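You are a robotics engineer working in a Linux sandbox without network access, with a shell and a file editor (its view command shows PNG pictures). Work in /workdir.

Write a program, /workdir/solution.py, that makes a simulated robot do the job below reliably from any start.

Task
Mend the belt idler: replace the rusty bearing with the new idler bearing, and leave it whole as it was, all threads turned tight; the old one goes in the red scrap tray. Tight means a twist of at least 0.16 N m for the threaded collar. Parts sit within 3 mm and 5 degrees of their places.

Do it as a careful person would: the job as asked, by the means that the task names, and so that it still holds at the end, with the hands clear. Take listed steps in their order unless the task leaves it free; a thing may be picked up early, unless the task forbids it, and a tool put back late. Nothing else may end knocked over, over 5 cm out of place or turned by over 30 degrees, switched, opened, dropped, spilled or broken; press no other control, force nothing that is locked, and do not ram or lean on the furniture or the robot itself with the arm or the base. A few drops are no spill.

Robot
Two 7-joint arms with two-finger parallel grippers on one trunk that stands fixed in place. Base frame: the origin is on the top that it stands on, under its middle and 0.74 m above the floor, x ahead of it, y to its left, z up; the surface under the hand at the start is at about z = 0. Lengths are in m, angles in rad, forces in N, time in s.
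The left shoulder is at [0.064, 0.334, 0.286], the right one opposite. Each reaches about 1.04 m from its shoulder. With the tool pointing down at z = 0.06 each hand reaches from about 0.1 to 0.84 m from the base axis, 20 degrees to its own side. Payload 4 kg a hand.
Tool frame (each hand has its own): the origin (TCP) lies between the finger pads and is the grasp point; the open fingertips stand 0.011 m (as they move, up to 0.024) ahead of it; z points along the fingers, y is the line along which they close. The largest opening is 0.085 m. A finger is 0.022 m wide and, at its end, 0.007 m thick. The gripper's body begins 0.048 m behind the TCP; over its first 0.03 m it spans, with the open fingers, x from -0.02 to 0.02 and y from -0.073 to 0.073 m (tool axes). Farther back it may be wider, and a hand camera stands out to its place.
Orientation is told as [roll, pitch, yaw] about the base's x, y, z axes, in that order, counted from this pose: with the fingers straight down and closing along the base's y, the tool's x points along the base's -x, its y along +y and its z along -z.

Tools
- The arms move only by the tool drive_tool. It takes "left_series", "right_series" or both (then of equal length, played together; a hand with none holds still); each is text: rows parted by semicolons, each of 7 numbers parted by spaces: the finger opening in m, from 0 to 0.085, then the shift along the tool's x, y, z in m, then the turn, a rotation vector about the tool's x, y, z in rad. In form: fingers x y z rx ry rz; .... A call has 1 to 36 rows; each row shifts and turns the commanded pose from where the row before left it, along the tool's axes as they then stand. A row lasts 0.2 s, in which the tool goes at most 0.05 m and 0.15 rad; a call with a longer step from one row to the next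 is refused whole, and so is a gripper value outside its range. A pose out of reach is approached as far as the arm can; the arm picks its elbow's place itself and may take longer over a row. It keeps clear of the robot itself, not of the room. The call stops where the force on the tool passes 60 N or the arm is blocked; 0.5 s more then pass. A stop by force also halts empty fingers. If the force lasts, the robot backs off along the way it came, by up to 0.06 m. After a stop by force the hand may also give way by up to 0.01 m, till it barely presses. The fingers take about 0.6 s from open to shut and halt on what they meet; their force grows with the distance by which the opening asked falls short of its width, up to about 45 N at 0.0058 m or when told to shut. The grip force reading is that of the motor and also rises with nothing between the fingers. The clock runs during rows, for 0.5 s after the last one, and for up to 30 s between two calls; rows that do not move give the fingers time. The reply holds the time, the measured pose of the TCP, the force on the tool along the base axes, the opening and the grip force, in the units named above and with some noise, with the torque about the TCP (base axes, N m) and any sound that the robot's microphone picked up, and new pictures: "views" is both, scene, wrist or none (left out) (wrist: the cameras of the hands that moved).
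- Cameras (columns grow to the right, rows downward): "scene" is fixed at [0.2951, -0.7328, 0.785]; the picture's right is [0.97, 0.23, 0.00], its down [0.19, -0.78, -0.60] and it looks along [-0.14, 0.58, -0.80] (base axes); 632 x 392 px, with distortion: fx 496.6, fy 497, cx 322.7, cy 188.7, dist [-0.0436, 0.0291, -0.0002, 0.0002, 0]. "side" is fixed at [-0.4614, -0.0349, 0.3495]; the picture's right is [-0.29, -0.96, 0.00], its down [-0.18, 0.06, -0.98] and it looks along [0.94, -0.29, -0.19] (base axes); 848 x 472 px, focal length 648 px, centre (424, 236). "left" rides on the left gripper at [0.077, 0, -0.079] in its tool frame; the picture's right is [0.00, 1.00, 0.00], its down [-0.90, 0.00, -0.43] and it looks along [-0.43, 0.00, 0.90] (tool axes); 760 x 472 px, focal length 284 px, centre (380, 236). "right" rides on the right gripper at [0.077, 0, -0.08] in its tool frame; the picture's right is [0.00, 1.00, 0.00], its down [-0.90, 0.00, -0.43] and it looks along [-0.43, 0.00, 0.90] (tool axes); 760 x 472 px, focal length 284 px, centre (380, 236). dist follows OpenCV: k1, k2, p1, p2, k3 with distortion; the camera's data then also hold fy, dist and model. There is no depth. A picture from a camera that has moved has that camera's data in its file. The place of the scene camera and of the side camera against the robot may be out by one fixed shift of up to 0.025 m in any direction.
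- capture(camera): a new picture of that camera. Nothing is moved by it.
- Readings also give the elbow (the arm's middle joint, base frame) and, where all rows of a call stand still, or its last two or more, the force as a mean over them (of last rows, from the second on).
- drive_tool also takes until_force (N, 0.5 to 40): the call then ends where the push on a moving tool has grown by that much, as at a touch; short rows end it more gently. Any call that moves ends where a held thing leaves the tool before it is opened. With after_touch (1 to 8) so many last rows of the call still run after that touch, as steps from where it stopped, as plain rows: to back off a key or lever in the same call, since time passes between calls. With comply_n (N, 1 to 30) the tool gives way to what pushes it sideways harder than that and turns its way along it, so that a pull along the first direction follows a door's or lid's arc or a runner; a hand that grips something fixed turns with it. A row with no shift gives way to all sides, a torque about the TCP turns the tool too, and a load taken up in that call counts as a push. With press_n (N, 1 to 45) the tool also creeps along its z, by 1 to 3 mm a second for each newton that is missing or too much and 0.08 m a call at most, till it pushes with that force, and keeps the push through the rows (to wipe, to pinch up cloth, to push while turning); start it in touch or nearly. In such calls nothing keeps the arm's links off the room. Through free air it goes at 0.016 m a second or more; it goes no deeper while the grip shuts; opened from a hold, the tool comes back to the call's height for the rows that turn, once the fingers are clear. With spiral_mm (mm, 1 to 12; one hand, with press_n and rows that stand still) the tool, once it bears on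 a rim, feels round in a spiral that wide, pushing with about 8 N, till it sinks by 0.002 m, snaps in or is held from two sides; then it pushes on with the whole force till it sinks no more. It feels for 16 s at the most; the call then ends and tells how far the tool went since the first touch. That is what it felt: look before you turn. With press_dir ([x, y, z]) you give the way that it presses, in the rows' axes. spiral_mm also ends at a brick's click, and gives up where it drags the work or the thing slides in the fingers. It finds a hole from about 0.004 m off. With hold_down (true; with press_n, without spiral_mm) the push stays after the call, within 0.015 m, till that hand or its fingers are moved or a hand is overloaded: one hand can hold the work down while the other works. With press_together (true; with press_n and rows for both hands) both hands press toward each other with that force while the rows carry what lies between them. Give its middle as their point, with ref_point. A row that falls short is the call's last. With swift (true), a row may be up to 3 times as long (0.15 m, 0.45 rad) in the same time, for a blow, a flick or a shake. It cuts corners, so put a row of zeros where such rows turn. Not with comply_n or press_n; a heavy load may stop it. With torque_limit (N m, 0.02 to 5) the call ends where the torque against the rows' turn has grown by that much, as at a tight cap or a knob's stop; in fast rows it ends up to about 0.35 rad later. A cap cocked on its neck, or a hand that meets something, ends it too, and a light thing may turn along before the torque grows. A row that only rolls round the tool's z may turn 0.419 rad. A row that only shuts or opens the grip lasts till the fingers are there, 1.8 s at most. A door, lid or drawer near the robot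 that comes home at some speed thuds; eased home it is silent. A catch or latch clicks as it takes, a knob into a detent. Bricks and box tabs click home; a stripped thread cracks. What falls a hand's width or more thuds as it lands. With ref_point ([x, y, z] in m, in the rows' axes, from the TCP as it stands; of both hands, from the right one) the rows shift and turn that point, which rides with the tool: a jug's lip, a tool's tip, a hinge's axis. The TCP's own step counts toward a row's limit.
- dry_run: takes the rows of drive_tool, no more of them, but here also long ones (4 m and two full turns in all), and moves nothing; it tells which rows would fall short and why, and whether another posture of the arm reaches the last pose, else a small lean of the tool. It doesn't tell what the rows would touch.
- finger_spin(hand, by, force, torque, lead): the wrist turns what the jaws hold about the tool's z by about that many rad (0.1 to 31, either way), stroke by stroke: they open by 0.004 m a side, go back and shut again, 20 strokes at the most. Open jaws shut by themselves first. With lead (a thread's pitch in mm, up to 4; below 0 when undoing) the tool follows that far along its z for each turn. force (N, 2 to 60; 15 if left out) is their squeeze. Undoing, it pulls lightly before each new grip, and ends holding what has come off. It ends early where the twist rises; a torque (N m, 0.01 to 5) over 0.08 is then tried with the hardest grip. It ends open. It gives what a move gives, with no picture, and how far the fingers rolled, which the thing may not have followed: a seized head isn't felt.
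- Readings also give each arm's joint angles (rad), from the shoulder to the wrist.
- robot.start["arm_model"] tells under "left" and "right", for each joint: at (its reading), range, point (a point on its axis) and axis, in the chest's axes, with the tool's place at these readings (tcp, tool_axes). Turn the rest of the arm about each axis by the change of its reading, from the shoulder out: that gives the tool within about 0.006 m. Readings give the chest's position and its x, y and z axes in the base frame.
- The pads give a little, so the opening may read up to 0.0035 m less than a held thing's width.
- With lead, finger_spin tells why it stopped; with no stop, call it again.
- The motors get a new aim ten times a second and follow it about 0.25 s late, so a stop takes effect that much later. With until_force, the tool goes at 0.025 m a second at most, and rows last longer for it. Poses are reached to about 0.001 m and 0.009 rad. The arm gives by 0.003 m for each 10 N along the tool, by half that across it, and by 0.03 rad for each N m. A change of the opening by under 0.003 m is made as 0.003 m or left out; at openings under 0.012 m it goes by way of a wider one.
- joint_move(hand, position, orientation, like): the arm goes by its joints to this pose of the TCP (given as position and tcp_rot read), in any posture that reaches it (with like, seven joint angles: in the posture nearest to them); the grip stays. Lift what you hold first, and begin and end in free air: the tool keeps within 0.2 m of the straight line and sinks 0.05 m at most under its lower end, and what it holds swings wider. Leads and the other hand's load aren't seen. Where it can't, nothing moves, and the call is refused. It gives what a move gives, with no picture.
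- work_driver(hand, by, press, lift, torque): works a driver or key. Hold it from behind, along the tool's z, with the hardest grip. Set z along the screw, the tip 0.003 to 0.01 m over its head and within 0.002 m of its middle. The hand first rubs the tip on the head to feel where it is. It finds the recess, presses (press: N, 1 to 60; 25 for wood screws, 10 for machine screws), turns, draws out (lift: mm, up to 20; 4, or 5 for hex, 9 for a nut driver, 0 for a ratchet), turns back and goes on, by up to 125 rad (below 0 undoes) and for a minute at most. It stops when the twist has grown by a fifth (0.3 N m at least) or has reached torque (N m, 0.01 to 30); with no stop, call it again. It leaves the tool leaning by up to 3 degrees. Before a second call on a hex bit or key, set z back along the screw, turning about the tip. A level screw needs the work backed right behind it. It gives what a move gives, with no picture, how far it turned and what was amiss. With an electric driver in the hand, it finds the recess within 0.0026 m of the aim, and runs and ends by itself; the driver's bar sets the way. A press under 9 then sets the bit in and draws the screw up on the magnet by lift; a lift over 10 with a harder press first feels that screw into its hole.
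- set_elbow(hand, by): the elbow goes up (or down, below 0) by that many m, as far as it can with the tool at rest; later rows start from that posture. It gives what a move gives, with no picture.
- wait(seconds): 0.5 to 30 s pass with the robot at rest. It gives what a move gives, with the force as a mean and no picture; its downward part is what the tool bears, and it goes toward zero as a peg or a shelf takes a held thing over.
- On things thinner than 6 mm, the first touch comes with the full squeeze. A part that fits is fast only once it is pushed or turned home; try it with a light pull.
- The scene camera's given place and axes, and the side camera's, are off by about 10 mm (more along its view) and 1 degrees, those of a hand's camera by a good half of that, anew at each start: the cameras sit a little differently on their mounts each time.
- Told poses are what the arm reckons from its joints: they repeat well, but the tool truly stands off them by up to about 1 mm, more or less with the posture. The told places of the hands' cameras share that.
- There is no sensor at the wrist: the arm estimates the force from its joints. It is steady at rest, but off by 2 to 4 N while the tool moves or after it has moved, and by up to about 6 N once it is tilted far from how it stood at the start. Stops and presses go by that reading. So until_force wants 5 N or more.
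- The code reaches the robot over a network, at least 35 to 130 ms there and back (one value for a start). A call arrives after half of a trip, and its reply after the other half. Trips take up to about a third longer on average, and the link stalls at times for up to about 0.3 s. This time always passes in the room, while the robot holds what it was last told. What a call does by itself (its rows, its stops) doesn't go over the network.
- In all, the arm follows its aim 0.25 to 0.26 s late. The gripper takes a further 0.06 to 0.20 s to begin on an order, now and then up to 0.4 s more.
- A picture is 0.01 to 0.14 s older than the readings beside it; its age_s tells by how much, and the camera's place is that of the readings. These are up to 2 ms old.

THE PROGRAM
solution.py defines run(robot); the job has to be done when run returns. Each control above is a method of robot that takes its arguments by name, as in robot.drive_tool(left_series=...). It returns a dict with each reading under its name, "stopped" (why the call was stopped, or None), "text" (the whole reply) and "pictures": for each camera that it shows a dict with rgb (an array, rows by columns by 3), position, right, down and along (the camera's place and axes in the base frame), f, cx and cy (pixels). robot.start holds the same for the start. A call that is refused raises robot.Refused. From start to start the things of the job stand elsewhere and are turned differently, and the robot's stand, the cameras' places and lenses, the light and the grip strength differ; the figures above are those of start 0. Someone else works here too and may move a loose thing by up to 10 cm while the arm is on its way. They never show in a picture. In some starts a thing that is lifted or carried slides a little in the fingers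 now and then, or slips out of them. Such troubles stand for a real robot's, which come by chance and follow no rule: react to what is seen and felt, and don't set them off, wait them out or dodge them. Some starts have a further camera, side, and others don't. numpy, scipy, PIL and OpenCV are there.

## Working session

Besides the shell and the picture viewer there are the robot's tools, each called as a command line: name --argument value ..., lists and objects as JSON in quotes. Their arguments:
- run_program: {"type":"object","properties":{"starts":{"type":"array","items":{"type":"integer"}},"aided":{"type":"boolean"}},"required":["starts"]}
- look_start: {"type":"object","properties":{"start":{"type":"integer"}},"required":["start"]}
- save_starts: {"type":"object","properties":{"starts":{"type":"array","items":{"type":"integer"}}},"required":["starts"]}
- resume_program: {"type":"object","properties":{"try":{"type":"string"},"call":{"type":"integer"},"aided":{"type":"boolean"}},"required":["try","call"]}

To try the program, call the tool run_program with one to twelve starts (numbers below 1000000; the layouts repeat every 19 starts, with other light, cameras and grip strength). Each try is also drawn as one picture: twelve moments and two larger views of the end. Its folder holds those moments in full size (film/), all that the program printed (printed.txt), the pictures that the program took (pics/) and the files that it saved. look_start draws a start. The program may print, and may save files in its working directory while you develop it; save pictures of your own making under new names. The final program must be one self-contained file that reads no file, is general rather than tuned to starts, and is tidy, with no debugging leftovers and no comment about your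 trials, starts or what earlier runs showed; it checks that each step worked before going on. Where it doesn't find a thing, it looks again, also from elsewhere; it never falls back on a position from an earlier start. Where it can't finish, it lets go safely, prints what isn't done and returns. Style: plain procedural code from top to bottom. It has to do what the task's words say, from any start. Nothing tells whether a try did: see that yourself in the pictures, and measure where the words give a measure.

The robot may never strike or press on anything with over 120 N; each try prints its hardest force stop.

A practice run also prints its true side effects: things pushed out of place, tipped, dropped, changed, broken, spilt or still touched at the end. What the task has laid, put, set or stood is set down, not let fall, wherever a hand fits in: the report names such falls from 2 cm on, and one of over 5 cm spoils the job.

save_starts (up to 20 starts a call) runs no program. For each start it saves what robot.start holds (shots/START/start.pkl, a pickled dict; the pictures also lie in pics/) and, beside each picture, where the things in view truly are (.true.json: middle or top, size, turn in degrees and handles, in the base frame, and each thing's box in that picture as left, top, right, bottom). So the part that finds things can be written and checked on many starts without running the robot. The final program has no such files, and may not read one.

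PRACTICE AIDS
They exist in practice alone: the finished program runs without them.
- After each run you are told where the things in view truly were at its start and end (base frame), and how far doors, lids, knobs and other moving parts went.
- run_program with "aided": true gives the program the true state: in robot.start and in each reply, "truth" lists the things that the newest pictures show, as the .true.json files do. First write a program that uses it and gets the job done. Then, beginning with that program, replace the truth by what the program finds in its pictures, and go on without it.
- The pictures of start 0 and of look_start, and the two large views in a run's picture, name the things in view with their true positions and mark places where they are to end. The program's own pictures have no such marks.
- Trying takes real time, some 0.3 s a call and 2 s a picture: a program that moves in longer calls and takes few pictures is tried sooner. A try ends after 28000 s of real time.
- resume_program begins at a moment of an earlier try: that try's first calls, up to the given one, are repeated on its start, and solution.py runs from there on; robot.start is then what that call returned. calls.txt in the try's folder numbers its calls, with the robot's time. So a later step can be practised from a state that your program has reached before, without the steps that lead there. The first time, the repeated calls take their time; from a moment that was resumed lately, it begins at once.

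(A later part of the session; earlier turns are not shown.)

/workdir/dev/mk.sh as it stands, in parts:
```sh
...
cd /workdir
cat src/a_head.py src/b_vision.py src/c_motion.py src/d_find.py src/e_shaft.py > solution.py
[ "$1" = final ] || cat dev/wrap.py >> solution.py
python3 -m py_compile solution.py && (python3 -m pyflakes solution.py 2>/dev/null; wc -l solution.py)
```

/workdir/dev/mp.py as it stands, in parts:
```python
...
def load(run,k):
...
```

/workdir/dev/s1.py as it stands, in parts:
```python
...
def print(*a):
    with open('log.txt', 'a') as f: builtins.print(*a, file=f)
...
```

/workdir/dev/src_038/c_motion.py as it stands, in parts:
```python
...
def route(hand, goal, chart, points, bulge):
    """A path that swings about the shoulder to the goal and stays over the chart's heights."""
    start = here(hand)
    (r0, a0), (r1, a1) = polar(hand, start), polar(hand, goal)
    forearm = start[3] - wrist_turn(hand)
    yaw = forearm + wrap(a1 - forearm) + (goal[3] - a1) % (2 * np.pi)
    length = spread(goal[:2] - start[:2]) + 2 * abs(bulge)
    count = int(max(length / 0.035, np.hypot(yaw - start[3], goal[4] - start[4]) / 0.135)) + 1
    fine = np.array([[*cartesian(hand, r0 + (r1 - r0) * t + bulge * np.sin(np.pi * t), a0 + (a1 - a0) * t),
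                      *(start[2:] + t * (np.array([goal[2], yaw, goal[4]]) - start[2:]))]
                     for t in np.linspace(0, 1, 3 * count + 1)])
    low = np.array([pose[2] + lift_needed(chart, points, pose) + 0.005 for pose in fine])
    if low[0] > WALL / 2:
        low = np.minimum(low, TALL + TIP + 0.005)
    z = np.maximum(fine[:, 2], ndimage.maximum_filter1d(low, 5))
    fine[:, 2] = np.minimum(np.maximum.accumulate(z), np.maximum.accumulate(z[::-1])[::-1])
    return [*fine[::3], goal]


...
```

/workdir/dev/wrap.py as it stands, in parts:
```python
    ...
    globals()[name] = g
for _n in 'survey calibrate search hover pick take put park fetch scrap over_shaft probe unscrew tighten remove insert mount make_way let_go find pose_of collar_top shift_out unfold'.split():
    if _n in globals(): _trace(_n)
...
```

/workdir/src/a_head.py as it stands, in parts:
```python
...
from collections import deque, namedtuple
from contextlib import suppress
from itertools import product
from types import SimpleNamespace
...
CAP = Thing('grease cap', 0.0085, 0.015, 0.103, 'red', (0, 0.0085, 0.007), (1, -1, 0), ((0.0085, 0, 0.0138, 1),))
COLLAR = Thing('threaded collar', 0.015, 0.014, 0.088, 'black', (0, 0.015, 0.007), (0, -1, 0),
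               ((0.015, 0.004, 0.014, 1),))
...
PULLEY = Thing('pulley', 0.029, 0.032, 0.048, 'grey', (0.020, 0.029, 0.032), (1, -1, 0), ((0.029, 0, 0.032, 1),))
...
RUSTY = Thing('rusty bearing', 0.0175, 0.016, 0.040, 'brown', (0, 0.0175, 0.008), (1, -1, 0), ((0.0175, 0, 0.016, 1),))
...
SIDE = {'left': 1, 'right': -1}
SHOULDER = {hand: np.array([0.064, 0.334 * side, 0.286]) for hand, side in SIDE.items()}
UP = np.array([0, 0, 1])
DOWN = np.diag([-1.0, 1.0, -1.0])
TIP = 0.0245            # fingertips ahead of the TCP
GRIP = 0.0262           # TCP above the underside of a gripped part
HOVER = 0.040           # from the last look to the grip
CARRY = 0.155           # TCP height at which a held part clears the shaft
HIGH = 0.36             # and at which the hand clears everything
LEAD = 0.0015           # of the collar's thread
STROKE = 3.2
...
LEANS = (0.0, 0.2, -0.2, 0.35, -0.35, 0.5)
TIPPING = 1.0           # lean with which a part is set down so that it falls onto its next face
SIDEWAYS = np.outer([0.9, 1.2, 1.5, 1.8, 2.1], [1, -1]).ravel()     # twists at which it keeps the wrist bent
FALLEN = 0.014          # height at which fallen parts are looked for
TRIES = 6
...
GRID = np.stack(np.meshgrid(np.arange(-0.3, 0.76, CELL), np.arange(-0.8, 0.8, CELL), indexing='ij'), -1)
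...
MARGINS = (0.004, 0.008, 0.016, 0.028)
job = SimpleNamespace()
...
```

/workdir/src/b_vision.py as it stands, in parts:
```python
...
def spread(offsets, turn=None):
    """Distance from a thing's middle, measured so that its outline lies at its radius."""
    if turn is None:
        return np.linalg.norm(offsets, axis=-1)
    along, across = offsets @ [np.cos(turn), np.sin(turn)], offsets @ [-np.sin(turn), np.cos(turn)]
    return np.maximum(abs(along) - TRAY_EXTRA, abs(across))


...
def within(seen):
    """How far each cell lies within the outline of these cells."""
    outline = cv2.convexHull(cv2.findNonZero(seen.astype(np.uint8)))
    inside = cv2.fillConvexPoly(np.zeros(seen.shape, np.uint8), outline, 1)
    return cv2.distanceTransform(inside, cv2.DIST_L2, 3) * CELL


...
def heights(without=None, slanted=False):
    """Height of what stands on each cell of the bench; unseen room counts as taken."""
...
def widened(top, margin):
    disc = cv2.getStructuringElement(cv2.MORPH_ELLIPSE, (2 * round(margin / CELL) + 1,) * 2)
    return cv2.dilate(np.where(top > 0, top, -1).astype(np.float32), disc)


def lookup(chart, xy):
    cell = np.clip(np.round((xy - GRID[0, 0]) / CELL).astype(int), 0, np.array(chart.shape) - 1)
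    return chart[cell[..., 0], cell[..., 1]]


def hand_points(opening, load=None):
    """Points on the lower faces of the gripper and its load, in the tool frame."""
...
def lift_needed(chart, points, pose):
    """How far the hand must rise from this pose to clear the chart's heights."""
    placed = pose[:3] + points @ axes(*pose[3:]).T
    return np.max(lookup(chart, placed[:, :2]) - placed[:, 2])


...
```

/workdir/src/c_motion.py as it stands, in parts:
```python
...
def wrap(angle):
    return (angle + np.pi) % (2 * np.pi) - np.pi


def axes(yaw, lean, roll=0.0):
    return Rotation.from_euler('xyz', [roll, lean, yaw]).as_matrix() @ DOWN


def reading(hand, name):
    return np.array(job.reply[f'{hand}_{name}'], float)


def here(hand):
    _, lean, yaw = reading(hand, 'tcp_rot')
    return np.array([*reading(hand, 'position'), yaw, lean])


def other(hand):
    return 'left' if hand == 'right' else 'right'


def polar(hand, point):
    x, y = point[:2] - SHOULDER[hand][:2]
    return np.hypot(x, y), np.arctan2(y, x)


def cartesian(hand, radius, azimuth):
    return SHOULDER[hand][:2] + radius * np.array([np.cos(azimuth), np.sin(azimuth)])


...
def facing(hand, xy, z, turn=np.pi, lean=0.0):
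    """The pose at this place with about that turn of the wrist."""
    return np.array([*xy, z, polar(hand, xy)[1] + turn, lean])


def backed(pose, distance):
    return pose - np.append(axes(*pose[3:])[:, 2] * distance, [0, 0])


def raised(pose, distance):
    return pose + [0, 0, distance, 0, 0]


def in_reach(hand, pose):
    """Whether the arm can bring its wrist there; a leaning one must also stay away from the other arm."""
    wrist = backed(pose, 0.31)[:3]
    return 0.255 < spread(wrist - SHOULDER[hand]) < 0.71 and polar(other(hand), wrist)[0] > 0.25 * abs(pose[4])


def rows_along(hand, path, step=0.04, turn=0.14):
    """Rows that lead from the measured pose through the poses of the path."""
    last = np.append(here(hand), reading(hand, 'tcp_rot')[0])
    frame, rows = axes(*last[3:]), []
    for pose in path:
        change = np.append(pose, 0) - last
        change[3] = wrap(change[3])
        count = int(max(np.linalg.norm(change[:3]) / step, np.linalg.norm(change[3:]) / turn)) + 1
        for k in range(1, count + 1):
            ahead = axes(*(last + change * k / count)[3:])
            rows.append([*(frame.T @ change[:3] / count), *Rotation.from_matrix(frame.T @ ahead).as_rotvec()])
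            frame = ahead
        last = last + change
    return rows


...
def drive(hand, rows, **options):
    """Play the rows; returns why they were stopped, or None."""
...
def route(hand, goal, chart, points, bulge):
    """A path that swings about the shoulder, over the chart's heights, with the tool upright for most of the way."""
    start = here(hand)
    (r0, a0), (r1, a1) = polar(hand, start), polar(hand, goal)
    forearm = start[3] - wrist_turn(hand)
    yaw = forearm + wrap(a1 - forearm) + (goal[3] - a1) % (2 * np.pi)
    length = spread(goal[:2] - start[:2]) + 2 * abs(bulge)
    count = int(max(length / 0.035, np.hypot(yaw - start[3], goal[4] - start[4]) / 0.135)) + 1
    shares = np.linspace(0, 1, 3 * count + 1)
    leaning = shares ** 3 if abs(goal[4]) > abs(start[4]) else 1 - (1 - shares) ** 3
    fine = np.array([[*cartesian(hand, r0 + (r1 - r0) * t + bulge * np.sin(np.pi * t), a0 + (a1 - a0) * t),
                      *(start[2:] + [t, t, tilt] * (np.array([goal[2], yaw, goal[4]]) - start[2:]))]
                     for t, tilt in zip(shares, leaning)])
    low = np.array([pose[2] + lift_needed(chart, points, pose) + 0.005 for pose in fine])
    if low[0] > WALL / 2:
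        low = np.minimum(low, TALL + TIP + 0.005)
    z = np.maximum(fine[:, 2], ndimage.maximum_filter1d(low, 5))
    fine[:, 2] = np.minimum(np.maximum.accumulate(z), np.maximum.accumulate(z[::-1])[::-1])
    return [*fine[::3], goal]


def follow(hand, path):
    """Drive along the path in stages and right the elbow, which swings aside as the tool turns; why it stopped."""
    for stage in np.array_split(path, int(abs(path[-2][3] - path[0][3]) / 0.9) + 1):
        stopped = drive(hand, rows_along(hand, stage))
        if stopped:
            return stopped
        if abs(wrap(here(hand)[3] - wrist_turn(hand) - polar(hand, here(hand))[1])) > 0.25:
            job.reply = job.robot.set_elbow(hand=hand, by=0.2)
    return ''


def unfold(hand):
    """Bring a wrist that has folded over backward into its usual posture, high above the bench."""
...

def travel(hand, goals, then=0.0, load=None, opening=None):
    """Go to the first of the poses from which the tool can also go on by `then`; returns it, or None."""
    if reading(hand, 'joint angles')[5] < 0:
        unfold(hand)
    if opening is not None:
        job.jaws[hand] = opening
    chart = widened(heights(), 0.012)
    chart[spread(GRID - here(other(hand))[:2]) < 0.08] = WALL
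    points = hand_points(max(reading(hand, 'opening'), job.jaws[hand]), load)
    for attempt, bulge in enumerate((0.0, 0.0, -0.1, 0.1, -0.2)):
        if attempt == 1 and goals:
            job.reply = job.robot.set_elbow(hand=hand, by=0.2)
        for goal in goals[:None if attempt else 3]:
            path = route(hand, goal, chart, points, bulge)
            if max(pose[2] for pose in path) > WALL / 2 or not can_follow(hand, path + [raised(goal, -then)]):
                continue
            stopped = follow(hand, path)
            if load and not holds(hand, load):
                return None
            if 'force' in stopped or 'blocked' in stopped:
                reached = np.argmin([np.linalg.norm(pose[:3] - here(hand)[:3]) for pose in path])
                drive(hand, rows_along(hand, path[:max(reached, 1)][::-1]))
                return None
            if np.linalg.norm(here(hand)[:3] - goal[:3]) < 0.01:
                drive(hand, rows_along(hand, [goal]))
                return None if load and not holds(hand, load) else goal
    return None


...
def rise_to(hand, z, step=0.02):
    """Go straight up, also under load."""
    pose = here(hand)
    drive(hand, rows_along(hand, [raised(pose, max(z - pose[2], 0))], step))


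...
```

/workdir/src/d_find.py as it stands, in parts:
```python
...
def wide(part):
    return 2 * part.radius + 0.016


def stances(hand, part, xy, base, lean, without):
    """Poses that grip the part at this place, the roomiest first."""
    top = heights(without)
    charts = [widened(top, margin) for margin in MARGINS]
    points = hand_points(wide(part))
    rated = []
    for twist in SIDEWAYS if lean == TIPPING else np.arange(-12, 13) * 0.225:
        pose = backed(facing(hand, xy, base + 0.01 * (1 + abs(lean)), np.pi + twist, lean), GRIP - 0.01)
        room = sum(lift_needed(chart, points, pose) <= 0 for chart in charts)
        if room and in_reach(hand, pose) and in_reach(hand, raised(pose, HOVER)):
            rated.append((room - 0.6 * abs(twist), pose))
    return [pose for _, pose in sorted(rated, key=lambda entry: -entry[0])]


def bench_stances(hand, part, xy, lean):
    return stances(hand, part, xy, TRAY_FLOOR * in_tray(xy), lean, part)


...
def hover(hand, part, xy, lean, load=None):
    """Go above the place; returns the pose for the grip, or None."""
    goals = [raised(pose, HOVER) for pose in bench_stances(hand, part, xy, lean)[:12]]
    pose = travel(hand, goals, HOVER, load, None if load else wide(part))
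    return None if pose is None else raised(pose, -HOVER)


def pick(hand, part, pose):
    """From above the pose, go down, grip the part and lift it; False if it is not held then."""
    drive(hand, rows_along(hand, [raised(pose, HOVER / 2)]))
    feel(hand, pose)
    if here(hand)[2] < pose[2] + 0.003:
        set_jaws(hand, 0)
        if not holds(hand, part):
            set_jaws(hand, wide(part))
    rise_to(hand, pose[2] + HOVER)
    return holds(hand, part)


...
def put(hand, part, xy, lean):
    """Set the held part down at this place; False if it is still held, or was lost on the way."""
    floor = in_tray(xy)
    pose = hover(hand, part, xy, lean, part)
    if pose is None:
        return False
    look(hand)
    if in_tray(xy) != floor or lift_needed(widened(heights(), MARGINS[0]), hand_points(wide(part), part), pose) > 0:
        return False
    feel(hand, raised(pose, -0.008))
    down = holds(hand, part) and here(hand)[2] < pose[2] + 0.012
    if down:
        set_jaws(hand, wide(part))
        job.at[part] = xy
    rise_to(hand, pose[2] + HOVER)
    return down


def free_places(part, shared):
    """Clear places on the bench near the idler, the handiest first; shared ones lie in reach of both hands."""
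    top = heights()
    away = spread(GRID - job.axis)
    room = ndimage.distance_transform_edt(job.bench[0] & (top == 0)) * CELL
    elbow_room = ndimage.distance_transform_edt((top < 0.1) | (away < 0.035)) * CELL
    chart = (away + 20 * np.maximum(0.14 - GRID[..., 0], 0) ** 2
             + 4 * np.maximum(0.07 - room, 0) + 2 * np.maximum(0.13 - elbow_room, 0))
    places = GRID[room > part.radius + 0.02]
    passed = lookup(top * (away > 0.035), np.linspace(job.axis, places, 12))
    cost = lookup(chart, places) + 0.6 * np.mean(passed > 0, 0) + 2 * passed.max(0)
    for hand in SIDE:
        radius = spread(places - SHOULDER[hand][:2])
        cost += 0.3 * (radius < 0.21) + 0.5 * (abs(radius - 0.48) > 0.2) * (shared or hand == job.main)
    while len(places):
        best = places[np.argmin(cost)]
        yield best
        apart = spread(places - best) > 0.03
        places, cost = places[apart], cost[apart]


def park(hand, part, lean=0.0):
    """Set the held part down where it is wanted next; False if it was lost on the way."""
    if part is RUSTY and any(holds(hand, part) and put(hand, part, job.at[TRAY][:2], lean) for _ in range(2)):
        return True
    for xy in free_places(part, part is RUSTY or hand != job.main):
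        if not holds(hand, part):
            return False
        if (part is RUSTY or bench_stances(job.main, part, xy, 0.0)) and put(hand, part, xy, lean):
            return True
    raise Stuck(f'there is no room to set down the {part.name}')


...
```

```bash
cd /workdir && cp -r src dev/src_046 && python3 - <<'E'
p='src/a_head.py'
s=open(p).read()
old=s[s.index("SIDEWAYS ="):s.index("FALLEN =")]
s=s.replace(old,"")
s=s.replace("from contextlib import suppress\n","")
s=s.replace("HIGH = 0.36             # and at which the hand clears everything\n","SWING = 0.17            # and at which the tool is leant over\nHIGH = 0.36             # and at which the hand clears everything\n")
open(p,'w').write(s)

p='src/c_motion.py'
s=open(p).read()
old=s[s.index('    """Whether the arm can bring its wrist'):s.index("\n\ndef rows_along")]
s=s.replace(old,"    return 0.255 < spread(backed(pose, 0.31)[:3] - SHOULDER[hand]) < 0.71\n")
old=s[s.index("    shares = np.linspace"):s.index("    low = np.array([pose[2]")]
s=s.replace(old,'''    fine = np.array([[*cartesian(hand, r0 + (r1 - r0) * t + bulge * np.sin(np.pi * t), a0 + (a1 - a0) * t),
                      *(start[2:] + t * (np.array([goal[2], yaw, goal[4]]) - start[2:]))]
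                     for t in np.linspace(0, 1, 3 * count + 1)])
''')
s=s.replace('''"""A path that swings about the shoulder, over the chart's heights, with the tool upright for most of the way."""''','''"""A path that swings about the shoulder to the goal and stays over the chart's heights."""''')
old=s[s.index("def follow("):s.index("def travel(")]
new='''def right_elbow(hand):
    """Set the elbow up again if it has swung aside, as it does when the tool turns."""
    radius, azimuth = polar(hand, reading(hand, 'elbow'))
    if abs(radius * np.sin(azimuth - polar(hand, backed(here(hand), 0.31))[1])) > 0.06:
        job.reply = job.robot.set_elbow(hand=hand, by=0.2)


def follow(hand, path):
    """Drive along the path in stages that keep the elbow up; returns why it was stopped."""
    for stage in np.array_split(path, int(abs(path[-2][3] - path[0][3]) / 0.9) + 1):
        stopped = drive(hand, rows_along(hand, stage))
        if stopped:
            return stopped
        right_elbow(hand)
    return ''


def swing(hand, lean):
    """Lean the tool outward, or right it, by the joints, which unlike rows can straighten the wrist on the way."""
    rise_to(hand, HIGH if abs(reading(hand, 'joint angles')[4]) > 1 else SWING)
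    place = here(hand)[:3]
    azimuth = polar(hand, place)[1]
    try:
        job.reply = job.robot.joint_move(hand=hand, position=place.tolist(),
                                         orientation=[0, lean, wrap(azimuth + np.pi)],
                                         like=[-SIDE[hand] * azimuth, 0.6, 0, 1.9, 0, 0.6 - 1.3 * lean, 0])
    except job.robot.Refused:
        return False
    return not job.reply['stopped']


'''
s=s.replace(old,new)
s=s.replace('''    if reading(hand, 'joint angles')[5] < 0:
        unfold(hand)
''','''    if reading(hand, 'joint angles')[5] < 0:
        swing(hand, 0.0)
''')
open(p,'w').write(s)

p='src/d_find.py'
s=open(p).read()
s=s.replace('''    for twist in SIDEWAYS if lean == TIPPING else np.arange(-12, 13) * 0.225:
''','''    for twist in np.arange(-12, 13) * 0.225:
''')
old='''def pick(hand, part, pose):'''
new='''def lean_over(hand, part, xy):
    """Hold the part above the place, leaning so far outward that it will tip; returns the pose to let go, or None."""
    pose = backed(facing(hand, xy, 0.02, np.pi, TIPPING), GRIP - 0.01)
    upright = facing(hand, pose[:2], SWING)
    chart, points = widened(heights(), MARGINS[1]), hand_points(wide(part), part)
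    if any(lift_needed(chart, points, stop) > 0 or not in_reach(hand, stop) for stop in (upright, pose)):
        return None
    if travel(hand, [upright], load=part) is None or not swing(hand, TIPPING):
        return None
    return None if drive(hand, rows_along(hand, [raised(pose, HOVER)])) else pose


def pick(hand, part, pose):'''
s=s.replace(old,new)
s=s.replace("    pose = hover(hand, part, xy, lean, part)\n    if pose is None:\n        return False\n    look","    pose = lean_over(hand, part, xy) if lean == TIPPING else hover(hand, part, xy, lean, part)\n    if pose is None:\n        return False\n    look")
s=s.replace("def free_places(part, shared):","def free_places(part, shared, least=0.0):")
s=s.replace("places = GRID[room > part.radius + 0.02]","places = GRID[(room > part.radius + 0.02) & (spread(GRID - SHOULDER[job.main][:2]) > least)]")
s=s.replace("for xy in free_places(part, part is RUSTY or hand != job.main):","for xy in free_places(part, part is RUSTY or hand != job.main, 0.535 * (lean == TIPPING)):")
open(p,'w').write(s)
p='dev/wrap.py'
s=open(p).read()
s=s.replace("shift_out unfold'","shift_out swing lean_over'")
open(p,'w').write(s)
E
cat > dev/t27.py <<'E'
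import sys; sys.argv=sys.argv[:1]
exec(open('/workdir/dev/mp.py').read().split("if __name__")[0])
import glob,time
from multiprocessing import Pool
runs={}
for f in sorted(glob.glob('/workdir/runs/02[1678]*/views.pkl')):
    r=f.split('/')[-2]; runs[int(r.split('start')[1])%19]=r
def go(item):
    lay,r=item
    V=pickle.load(open('/workdir/runs/%s/views.pkl'%r,'rb'))
    k=max(range(min(len(V),30)),key=lambda k:len(V[k]['at']))
    load(r,k); out=[]
    for part in (CAP,COLLAR,PULLEY):
        at=job.at.pop(part,None); hand=job.main; res='NONE'; t=time.time()
        for n,xy in enumerate(free_places(part,False,0.535)):
            pose = backed(facing(hand, xy, 0.02, np.pi, TIPPING), GRIP - 0.01)
            upright = facing(hand, pose[:2], SWING)
            chart, points = widened(heights(), MARGINS[1]), hand_points(wide(part), part)
            if any(lift_needed(chart, points, stop) > 0 or not in_reach(hand, stop) for stop in (upright, pose)): continue
            if not bench_stances(hand,part,xy,0.0): continue
            res='n%d (%.2f %.2f) d%.2f r%.2f'%(n,*xy,spread(xy-job.axis),polar(hand,xy)[0]); break
        if at is not None: job.at[part]=at
        out.append(res)
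    return '%2d %s %s ax(%.2f %.2f) %d | '%(lay,r,job.main[0],*job.axis,len(job.at))+' | '.join(out)
for l in Pool(4).map(go,sorted(runs.items())): print(l)
E
python3 dev/t27.py
```

```text
 0 028_start76 l ax(0.23 -0.25) 7 | NONE | NONE | NONE
 1 028_start77 r ax(0.18 0.11) 7 | n5 (0.29 0.18) d0.13 r0.56 | n6 (0.29 0.31) d0.23 r0.68 | n5 (0.29 0.31) d0.23 r0.68
 2 028_start78 r ax(0.18 0.16) 7 | NONE | NONE | NONE
 3 028_start79 r ax(0.18 0.16) 7 | NONE | NONE | n3 (0.31 0.20) d0.13 r0.59
 4 028_start61 l ax(0.23 -0.25) 7 | n20 (0.32 -0.31) d0.11 r0.69 | NONE | NONE
 5 028_start62 l ax(0.23 -0.26) 7 | NONE | NONE | NONE
 6 028_start63 l ax(0.18 -0.04) 7 | n11 (0.22 -0.32) d0.29 r0.68 | n12 (0.22 -0.26) d0.23 r0.62 | n0 (0.30 -0.28) d0.27 r0.66
 7 028_start64 l ax(0.23 -0.25) 7 | NONE | NONE | NONE
 8 027_start65 r ax(0.18 0.06) 7 | n16 (0.24 0.31) d0.26 r0.67 | n6 (0.28 0.29) d0.25 r0.66 | n5 (0.28 0.29) d0.25 r0.66
 9 027_start66 r ax(0.18 0.06) 7 | n2 (0.31 0.30) d0.27 r0.68 | n2 (0.31 0.30) d0.27 r0.68 | n5 (0.31 0.30) d0.27 r0.68
10 021_start10 r ax(0.18 0.06) 7 | n3 (0.34 0.28) d0.28 r0.68 | n3 (0.34 0.28) d0.28 r0.68 | n3 (0.32 0.26) d0.25 r0.65
11 026_start11 l ax(0.23 -0.25) 7 | NONE | NONE | NONE
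12 027_start69 l ax(0.18 -0.04) 7 | n1 (0.28 -0.30) d0.28 r0.67 | n2 (0.26 -0.25) d0.23 r0.62 | n0 (0.27 -0.27) d0.25 r0.64
13 027_start51 r ax(0.18 0.06) 7 | n8 (0.29 0.29) d0.26 r0.66 | n8 (0.29 0.29) d0.26 r0.66 | n8 (0.29 0.29) d0.26 r0.66
14 026_start14 l ax(0.23 -0.25) 7 | NONE | NONE | NONE
15 026_start15 l ax(0.16 -0.18) 7 | n96 (-0.04 -0.25) d0.20 r0.59 | n86 (-0.04 -0.25) d0.20 r0.59 | NONE
16 027_start73 r ax(0.18 0.06) 7 | n15 (0.24 0.31) d0.26 r0.67 | n8 (0.28 0.27) d0.23 r0.64 | n10 (0.24 0.31) d0.26 r0.67
18 026_start18 l ax(0.07 -0.11) 7 | n28 (0.24 -0.34) d0.28 r0.70 | n26 (0.24 -0.34) d0.28 r0.70 | n0 (0.21 -0.18) d0.16 r0.54
```

```bash
cd /workdir && python3 - <<'E'
p='src/a_head.py'
s=open(p).read()
s=s.replace("UP = np.array([0, 0, 1])\n","UPPER_ARM, FOREARM, WRIST = 0.421, 0.314, 0.31      # from shoulder to elbow, on to the wrist, and on to the TCP\nUP = np.array([0, 0, 1])\n")
open(p,'w').write(s)
p='src/c_motion.py'
s=open(p).read()
s=s.replace("backed(pose, 0.31)","backed(pose, WRIST)").replace("backed(here(hand), 0.31)","backed(here(hand), WRIST)")
old=s[s.index("def swing("):s.index("def travel(")]
new='''def posture(hand, pose):
    """The joint angles at this pose with the elbow up."""
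    wrist = backed(pose, WRIST)[:3]
    radius, azimuth = polar(hand, wrist)
    rise = wrist[2] - SHOULDER[hand][2]
    elbow = np.arccos(min((radius ** 2 + rise ** 2 - UPPER_ARM ** 2 - FOREARM ** 2) / (2 * UPPER_ARM * FOREARM), 1))
    shoulder = np.arctan2(radius, rise) - np.arctan2(FOREARM * np.sin(elbow), UPPER_ARM + FOREARM * np.cos(elbow))
    forearm = Rotation.from_euler('ZY', [azimuth, shoulder + elbow]).as_matrix()
    twist, bend, turn = Rotation.from_matrix(forearm.T @ axes(*pose[3:]) * [-1, -1, 1]).as_euler('ZYZ')
    if abs(twist) > np.pi / 2:
        twist, bend, turn = wrap(twist + np.pi), -bend, wrap(turn + np.pi)
    side = SIDE[hand]
    return [-side * azimuth, shoulder, 0, elbow, side * twist, bend, side * turn]


def swing(hand, lean):
    """Lean the tool about the TCP by the joints, which, unlike rows, can take the wrist through straight."""
    pose = np.append(here(hand)[:4], lean)
    try:
        job.reply = job.robot.joint_move(hand=hand, position=pose[:3].tolist(), orientation=[0, lean, pose[3]],
                                         like=posture(hand, pose))
    except job.robot.Refused:
        return False
    return not job.reply['stopped']


'''
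s=s.replace(old,new)
s=s.replace('''    if reading(hand, 'joint angles')[5] < 0:
        swing(hand, 0.0)
''','''    twist, bend = reading(hand, 'joint angles')[4:6]
    if bend < 0 or here(hand)[4] > max(LEANS) + 0.1:
        rise_to(hand, SWING if abs(twist) < 1.9 else HIGH)
        swing(hand, 0.0)
''')
open(p,'w').write(s)
p='src/d_find.py'
s=open(p).read()
old=s[s.index("def lean_over("):s.index("def pick(")]
new='''def lean_over(hand, part, xy):
    """Hold the part above the place, leaning so far that it will tip; returns the pose to let go, or None."""
    chart, points = widened(heights(), MARGINS[1]), hand_points(wide(part), part)
    for pose in bench_stances(hand, part, xy, TIPPING):
        upright, leaning = (np.array([*pose[:2], SWING, pose[3], lean]) for lean in (0, TIPPING))
        bends = [abs(posture(hand, stop)[5]) for stop in (leaning, pose)]
        if (0.5 < min(bends) and max(bends) < 1.9 and lift_needed(chart, points, upright) < 0
                and in_reach(hand, upright) and polar(other(hand), backed(pose, WRIST))[0] > 0.25):
            ready = travel(hand, [upright], load=part) is not None and swing(hand, TIPPING)
            return pose if ready and not drive(hand, rows_along(hand, [raised(pose, HOVER)])) else None
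    return None


'''
s=s.replace(old,new)
s=s.replace("def free_places(part, shared, least=0.0):","def free_places(part, shared):")
s=s.replace("places = GRID[(room > part.radius + 0.02) & (spread(GRID - SHOULDER[job.main][:2]) > least)]","places = GRID[room > part.radius + 0.02]")
s=s.replace("for xy in free_places(part, part is RUSTY or hand != job.main, 0.535 * (lean == TIPPING)):","for xy in free_places(part, part is RUSTY or hand != job.main):")
open(p,'w').write(s)
E
cat > dev/t28.py <<'E'
import sys; sys.argv=sys.argv[:1]
exec(open('/workdir/dev/mp.py').read().split("if __name__")[0])
S=pickle.load(open('/workdir/shots/0/start.pkl','rb'))
def fk(hand,q):
    m=S['arm_model'][hand]; p=np.array(m['tcp']); R=np.array(m['tool_axes']).T
    for k in range(6,-1,-1):
        r=Rotation.from_rotvec(np.array(m['axis'][k])*(q[k]-m['at'][k])).as_matrix(); c=np.array(m['point'][k]); p=c+r@(p-c); R=r@R
    return p+[0,0,0.286],R
for hand in SIDE:
    for r in (0.4,0.6):
        for tw in (0,0.45,0.9,-0.9,1.35,1.8,2.25):
            xy=cartesian(hand,r,-SIDE[hand]*1.0); a=facing(hand,xy,SWING,np.pi+tw,0); b=facing(hand,xy,SWING,np.pi+tw,1.0)
            if not in_reach(hand,b): continue
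            qa,qb=np.array(posture(hand,a)),np.array(posture(hand,b)); p,R=fk(hand,qb)
            P=np.array([fk(hand,qa+t*(qb-qa))[0] for t in np.linspace(0,1,21)])-a[:3]
            print(hand,r,tw,np.round(qb,2),'err %.3f %.3f'%(spread(p-b[:3]),abs(R-axes(*b[3:])).max()),'side %.3f dip %.3f'%(spread(P[:,:2]).max(),P[:,2].min()))
E
python3 dev/t28.py
```

```text
left 0.4 0.9 [ 1.71  0.57  0.    2.29  1.36  1.03 -2.82] err 0.006 0.000 side 0.075 dip -0.031
left 0.4 -0.9 [ 0.29  0.57  0.    2.29 -1.36  1.03  2.82] err 0.006 0.000 side 0.082 dip -0.031
left 0.4 1.35 [ 1.64  0.7   0.    1.92  0.94  1.27 -2.64] err 0.007 0.000 side 0.048 dip -0.031
left 0.4 1.8 [ 1.51  0.84  0.    1.56  0.67  1.56 -2.61] err 0.007 0.000 side 0.028 dip -0.026
left 0.4 2.25 [ 1.35  0.97  0.    1.24  0.47  1.83 -2.7 ] err 0.007 0.000 side 0.011 dip -0.020
left 0.6 0 [ 1.    0.6   0.    2.21  0.   -0.67  0.  ] err 0.007 0.000 side 0.044 dip -0.054
left 0.6 0.45 [ 1.3   0.64  0.    2.07 -1.04 -0.73  0.44] err 0.007 0.000 side 0.167 dip -0.030
left 0.6 0.9 [ 1.44  0.77  0.    1.72  1.37  0.99 -2.36] err 0.007 0.000 side 0.061 dip -0.027
left 0.6 -0.9 [ 0.56  0.77  0.    1.72 -1.37  0.99  2.36] err 0.006 0.000 side 0.072 dip -0.027
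left 0.6 1.35 [ 1.44  0.97  0.    1.24  0.99  1.39 -2.22] err 0.007 0.000 side 0.033 dip -0.032
left 0.6 1.8 [ 1.37  1.27  0.    0.55  0.83  1.91 -2.12] err 0.007 0.000 side 0.011 dip -0.027
right 0.4 0.9 [ 0.29  0.57  0.    2.29 -1.36  1.03  2.82] err 0.006 0.000 side 0.082 dip -0.031
right 0.4 -0.9 [ 1.71  0.57  0.    2.29  1.36  1.03 -2.82] err 0.006 0.000 side 0.075 dip -0.031
right 0.4 1.35 [ 0.36  0.7   0.    1.92 -0.94  1.27  2.64] err 0.006 0.000 side 0.051 dip -0.030
right 0.4 1.8 [ 0.49  0.84  0.    1.56 -0.67  1.56  2.61] err 0.007 0.000 side 0.029 dip -0.026
right 0.4 2.25 [ 0.65  0.97  0.    1.24 -0.47  1.83  2.7 ] err 0.007 0.000 side 0.016 dip -0.020
right 0.6 0 [ 1.    0.6   0.    2.21 -0.   -0.67 -0.  ] err 0.007 0.000 side 0.044 dip -0.054
right 0.6 0.45 [ 0.7   0.64  0.    2.07  1.04 -0.73 -0.44] err 0.007 0.000 side 0.155 dip -0.030
right 0.6 0.9 [ 0.56  0.77  0.    1.72 -1.37  0.99  2.36] err 0.006 0.000 side 0.072 dip -0.027
right 0.6 -0.9 [ 1.44  0.77  0.    1.72  1.37  0.99 -2.36] err 0.007 0.000 side 0.061 dip -0.027
right 0.6 1.35 [ 0.56  0.97  0.    1.24 -0.99  1.39  2.22] err 0.006 0.000 side 0.040 dip -0.032
right 0.6 1.8 [ 0.63  1.27  0.    0.55 -0.83  1.91  2.12] err 0.007 0.000 side 0.024 dip -0.027
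```

```bash
cd /workdir && python3 - <<'E'
p='src/c_motion.py'
s=open(p).read()
s=s.replace("    if abs(twist) > np.pi / 2:\n","    if abs(twist) > 2:\n")
old=s[s.index("def swing("):s.index("def travel(")]
new='''def swing(hand, lean):
    """Lean the tool about the TCP by the joints; rows would throw the elbow aside where the wrist gets straight."""
    start = here(hand)
    for tilt in np.linspace(start[4], lean, int(abs(lean - start[4]) / 0.4) + 2)[1:]:
        try:
            job.reply = job.robot.joint_move(hand=hand, position=start[:3].tolist(), orientation=[0, tilt, start[3]],
                                             like=posture(hand, np.append(start[:4], tilt)))
        except job.robot.Refused:
            return False
        if job.reply['stopped']:
            return False
    return True


'''
s=s.replace(old,new)
s=s.replace("SWING if abs(twist) < 1.9 else HIGH","SWING if abs(twist) < 1.8 else HIGH")
open(p,'w').write(s)
p='src/d_find.py'
s=open(p).read()
old=s[s.index("def lean_over("):s.index("def pick(")]
new='''def can_tip(hand, part, pose):
    """Whether the arm can swing into this steep lean, with its wrist clear of the walls and of the other arm."""
    upright = np.array([*pose[:2], SWING, pose[3], 0])
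    wrist = backed(pose, WRIST)[:2]
    twist, bend = posture(hand, pose)[4:6]
    return ((abs(twist) < 0.05 or 0.9 < bend < 1.8) and in_reach(hand, upright)
            and polar(other(hand), wrist)[0] > 0.25 and lookup(within(job.free[0]), wrist) > 0.15
            and lift_needed(widened(heights(), MARGINS[2]), hand_points(wide(part), part), upright) < 0)


def lean_over(hand, part, xy):
    """Hold the part above the place, leaning so far that it will tip; returns the pose to let go, or None."""
    pose = next((pose for pose in bench_stances(hand, part, xy, TIPPING) if can_tip(hand, part, pose)), None)
    if pose is None or travel(hand, [np.array([*pose[:2], SWING, pose[3], 0])], load=part) is None:
        return None
    return pose if swing(hand, TIPPING) and not drive(hand, rows_along(hand, [raised(pose, HOVER)])) else None


'''
s=s.replace(old,new)
open(p,'w').write(s)
s=open('dev/t27.py').read()
old=s[s.index("        for n,xy in"):s.index("        if at is not None")]
s=s.replace(old,'''        for n,xy in enumerate(free_places(part,False)):
            if not bench_stances(hand,part,xy,0.0): continue
            pose=next((pose for pose in bench_stances(hand, part, xy, TIPPING) if can_tip(hand, part, pose)), None)
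            if pose is None: continue
            res='n%d (%.2f %.2f) d%.2f r%.2f tw%.1f %.0fs'%(n,*xy,spread(xy-job.axis),polar(hand,xy)[0],pose[3]-polar(hand,xy)[1]-np.pi,time.time()-t); break
''')
open('dev/t27.py','w').write(s)
E
python3 dev/t27.py
```

```text
 0 028_start76 l ax(0.23 -0.25) 7 | n9 (0.16 -0.08) d0.18 r0.43 tw-2.2 2s | n5 (0.17 -0.10) d0.17 r0.45 tw1.3 2s | n3 (0.14 0.01) d0.28 r0.33 tw-2.7 1s
 1 028_start77 r ax(0.18 0.11) 7 | n2 (0.17 0.06) d0.05 r0.40 tw0.9 1s | n0 (0.24 0.08) d0.07 r0.45 tw0.9 0s | n0 (0.24 -0.07) d0.19 r0.32 tw-2.7 0s
 2 028_start78 r ax(0.18 0.16) 7 | n0 (0.25 0.03) d0.14 r0.41 tw1.1 0s | n0 (0.25 0.12) d0.08 r0.49 tw0.7 0s | n1 (0.28 -0.04) d0.22 r0.36 tw1.3 1s
 3 028_start79 r ax(0.18 0.16) 7 | n0 (0.24 0.12) d0.07 r0.49 tw0.7 0s | n0 (0.19 0.08) d0.08 r0.43 tw0.9 0s | n2 (0.31 0.30) d0.19 r0.68 tw0.0 1s
 4 028_start61 l ax(0.23 -0.25) 7 | n0 (0.33 -0.28) d0.11 r0.67 tw0.0 0s | n7 (0.23 0.08) d0.34 r0.30 tw2.7 2s | n5 (0.23 0.08) d0.34 r0.30 tw2.7 2s
 5 028_start62 l ax(0.23 -0.26) 7 | n12 (0.12 -0.10) d0.19 r0.43 tw1.8 3s | n8 (0.12 -0.10) d0.19 r0.43 tw1.8 2s | n34 (0.03 -0.12) d0.23 r0.46 tw-1.8 6s
 6 028_start63 l ax(0.18 -0.04) 7 | n0 (0.22 -0.16) d0.12 r0.51 tw0.9 1s | n0 (0.24 -0.20) d0.18 r0.57 tw0.7 0s | n0 (0.30 -0.28) d0.27 r0.66 tw0.0 0s
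 7 028_start64 l ax(0.23 -0.25) 7 | n10 (0.18 -0.11) d0.15 r0.46 tw1.3 3s | n7 (0.18 -0.11) d0.15 r0.46 tw1.3 2s | n2 (0.19 -0.09) d0.17 r0.44 tw1.3 1s
 8 027_start65 r ax(0.18 0.06) 7 | n8 (0.27 -0.03) d0.13 r0.37 tw-1.1 2s | n2 (0.17 -0.05) d0.11 r0.30 tw-0.9 1s | n4 (0.38 -0.21) d0.34 r0.34 tw-1.6 2s
 9 027_start66 r ax(0.18 0.06) 7 | n11 (0.32 -0.22) d0.31 r0.28 tw-1.1 2s | n4 (0.20 -0.06) d0.13 r0.30 tw-0.9 1s | n0 (0.28 0.13) d0.12 r0.51 tw0.7 0s
10 021_start10 r ax(0.18 0.06) 7 | n3 (0.16 -0.04) d0.10 r0.31 tw0.9 1s | n3 (0.22 -0.06) d0.12 r0.32 tw-0.9 1s | n4 (0.12 -0.06) d0.13 r0.28 tw1.1 2s
11 026_start11 l ax(0.23 -0.25) 7 | n0 (0.28 -0.20) d0.07 r0.57 tw0.0 0s | n18 (0.14 -0.11) d0.16 r0.45 tw1.3 3s | n7 (0.14 0.03) d0.30 r0.31 tw-2.7 2s
12 027_start69 l ax(0.18 -0.04) 7 | n1 (0.20 -0.15) d0.11 r0.50 tw0.9 1s | n0 (0.23 -0.20) d0.17 r0.56 tw0.9 0s | n0 (0.31 0.09) d0.18 r0.35 tw-0.9 0s
13 027_start51 r ax(0.18 0.06) 7 | n2 (0.26 0.11) d0.09 r0.48 tw0.7 1s | n0 (0.18 -0.05) d0.11 r0.30 tw-0.9 0s | n14 (0.29 0.29) d0.26 r0.66 tw0.0 3s
14 026_start14 l ax(0.23 -0.25) 7 | n1 (0.27 -0.20) d0.07 r0.57 tw0.0 1s | n3 (0.28 -0.17) d0.10 r0.55 tw0.7 1s | n4 (0.17 -0.10) d0.16 r0.45 tw1.3 1s
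15 026_start15 l ax(0.16 -0.18) 7 | n94 (-0.06 -0.16) d0.22 r0.51 tw-1.1 7s | n83 (-0.06 -0.16) d0.22 r0.51 tw-1.1 6s | n72 (-0.06 -0.16) d0.22 r0.51 tw-1.1 5s
16 027_start73 r ax(0.18 0.06) 7 | n0 (0.25 0.07) d0.07 r0.44 tw1.1 0s | n1 (0.25 0.09) d0.07 r0.46 tw0.9 0s | n2 (0.37 -0.17) d0.30 r0.35 tw-1.6 0s
18 026_start18 l ax(0.07 -0.11) 7 | n0 (0.16 -0.12) d0.09 r0.46 tw-0.7 0s | n0 (0.23 -0.08) d0.16 r0.45 tw-0.7 0s | n0 (0.21 -0.18) d0.16 r0.53 tw0.0 0s
```

```bash
cd /workdir && ls && ls dev && cat dev/mk.sh && wc -l src/*.py && cat dev/x26.py
```

```text
__pycache__
dev
pics
runs
shots
solution.py
src
start0
view
base.py
cam.py
cap.py
cp.py
data.py
dr.py
e1.py
e10.py
e2.py
e3.py
e4.py
e5.py
e6.py
e7.py
e8.py
e9.py
ev.py
final_029.py
final_038.py
lg.py
lie.py
mk.sh
mont.py
mp.py
ov.py
pose.py
pr.sh
s1.py
sheet.py
sol_042.py
src_021
src_028
src_029
src_038
src_046
t1.py
t10.py
t11.py
t12.py
t13.py
t14.py
t15.py
t16.py
t17.py
t18.py
t19.py
t2.py
t20.py
t21.py
t22.py
t23.py
t24.py
t25.py
t26.py
t27.py
t28.py
t3.py
t4.py
t5.py
t6.py
t7.py
t8.py
t9.py
vw.py
wrap.py
x1.py
x2.py
x20.py
x21.py
x22.py
x23.py
x24.py
x25.py
x26.py
#!/bin/bash
# mk.sh [final]
cd /workdir
cat src/a_head.py src/b_vision.py src/c_motion.py src/d_find.py src/e_shaft.py > solution.py
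[ "$1" = final ] || cat dev/wrap.py >> solution.py
python3 -m py_compile solution.py && (python3 -m pyflakes solution.py 2>/dev/null; wc -l solution.py)
   69 src/a_head.py
  354 src/b_vision.py
  244 src/c_motion.py
  338 src/d_find.py
  216 src/e_shaft.py
 1221 total

def _run(robot):
    begin(robot); find_work()
    for part in STACK[:2]: remove(part)
    hand=job.main
    rng=np.random.default_rng(int(1e6*abs(job.axis[0]))%1000)
    for k in range(3):
        part=(CAP,COLLAR,NEW)[k]
        try:
            fetch(part)
            if part is CAP:
                for j in range(2):
                    if not park(hand,part,TIPPING): break
                    xy=job.at.pop(part); look(hand); _log('EXP drop',part.name,'off 0',_tr())
                    search(part,xy); look(hand); _log('EXP done',part.name,_fmt(job.at[part]),_tr())
                    if j==0: fetch(part)
            else:
                if not park(hand,part,TIPPING): search(part,here(hand)[:2]); continue
                xy=job.at.pop(part); look(hand); _log('EXP drop',part.name,'off 0',_tr())
                search(part,xy); look(hand); _log('EXP done',part.name,_fmt(job.at[part]),_tr())
        except Stuck as e:
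            _log('EXP stuck',e); break
    let_go()
```

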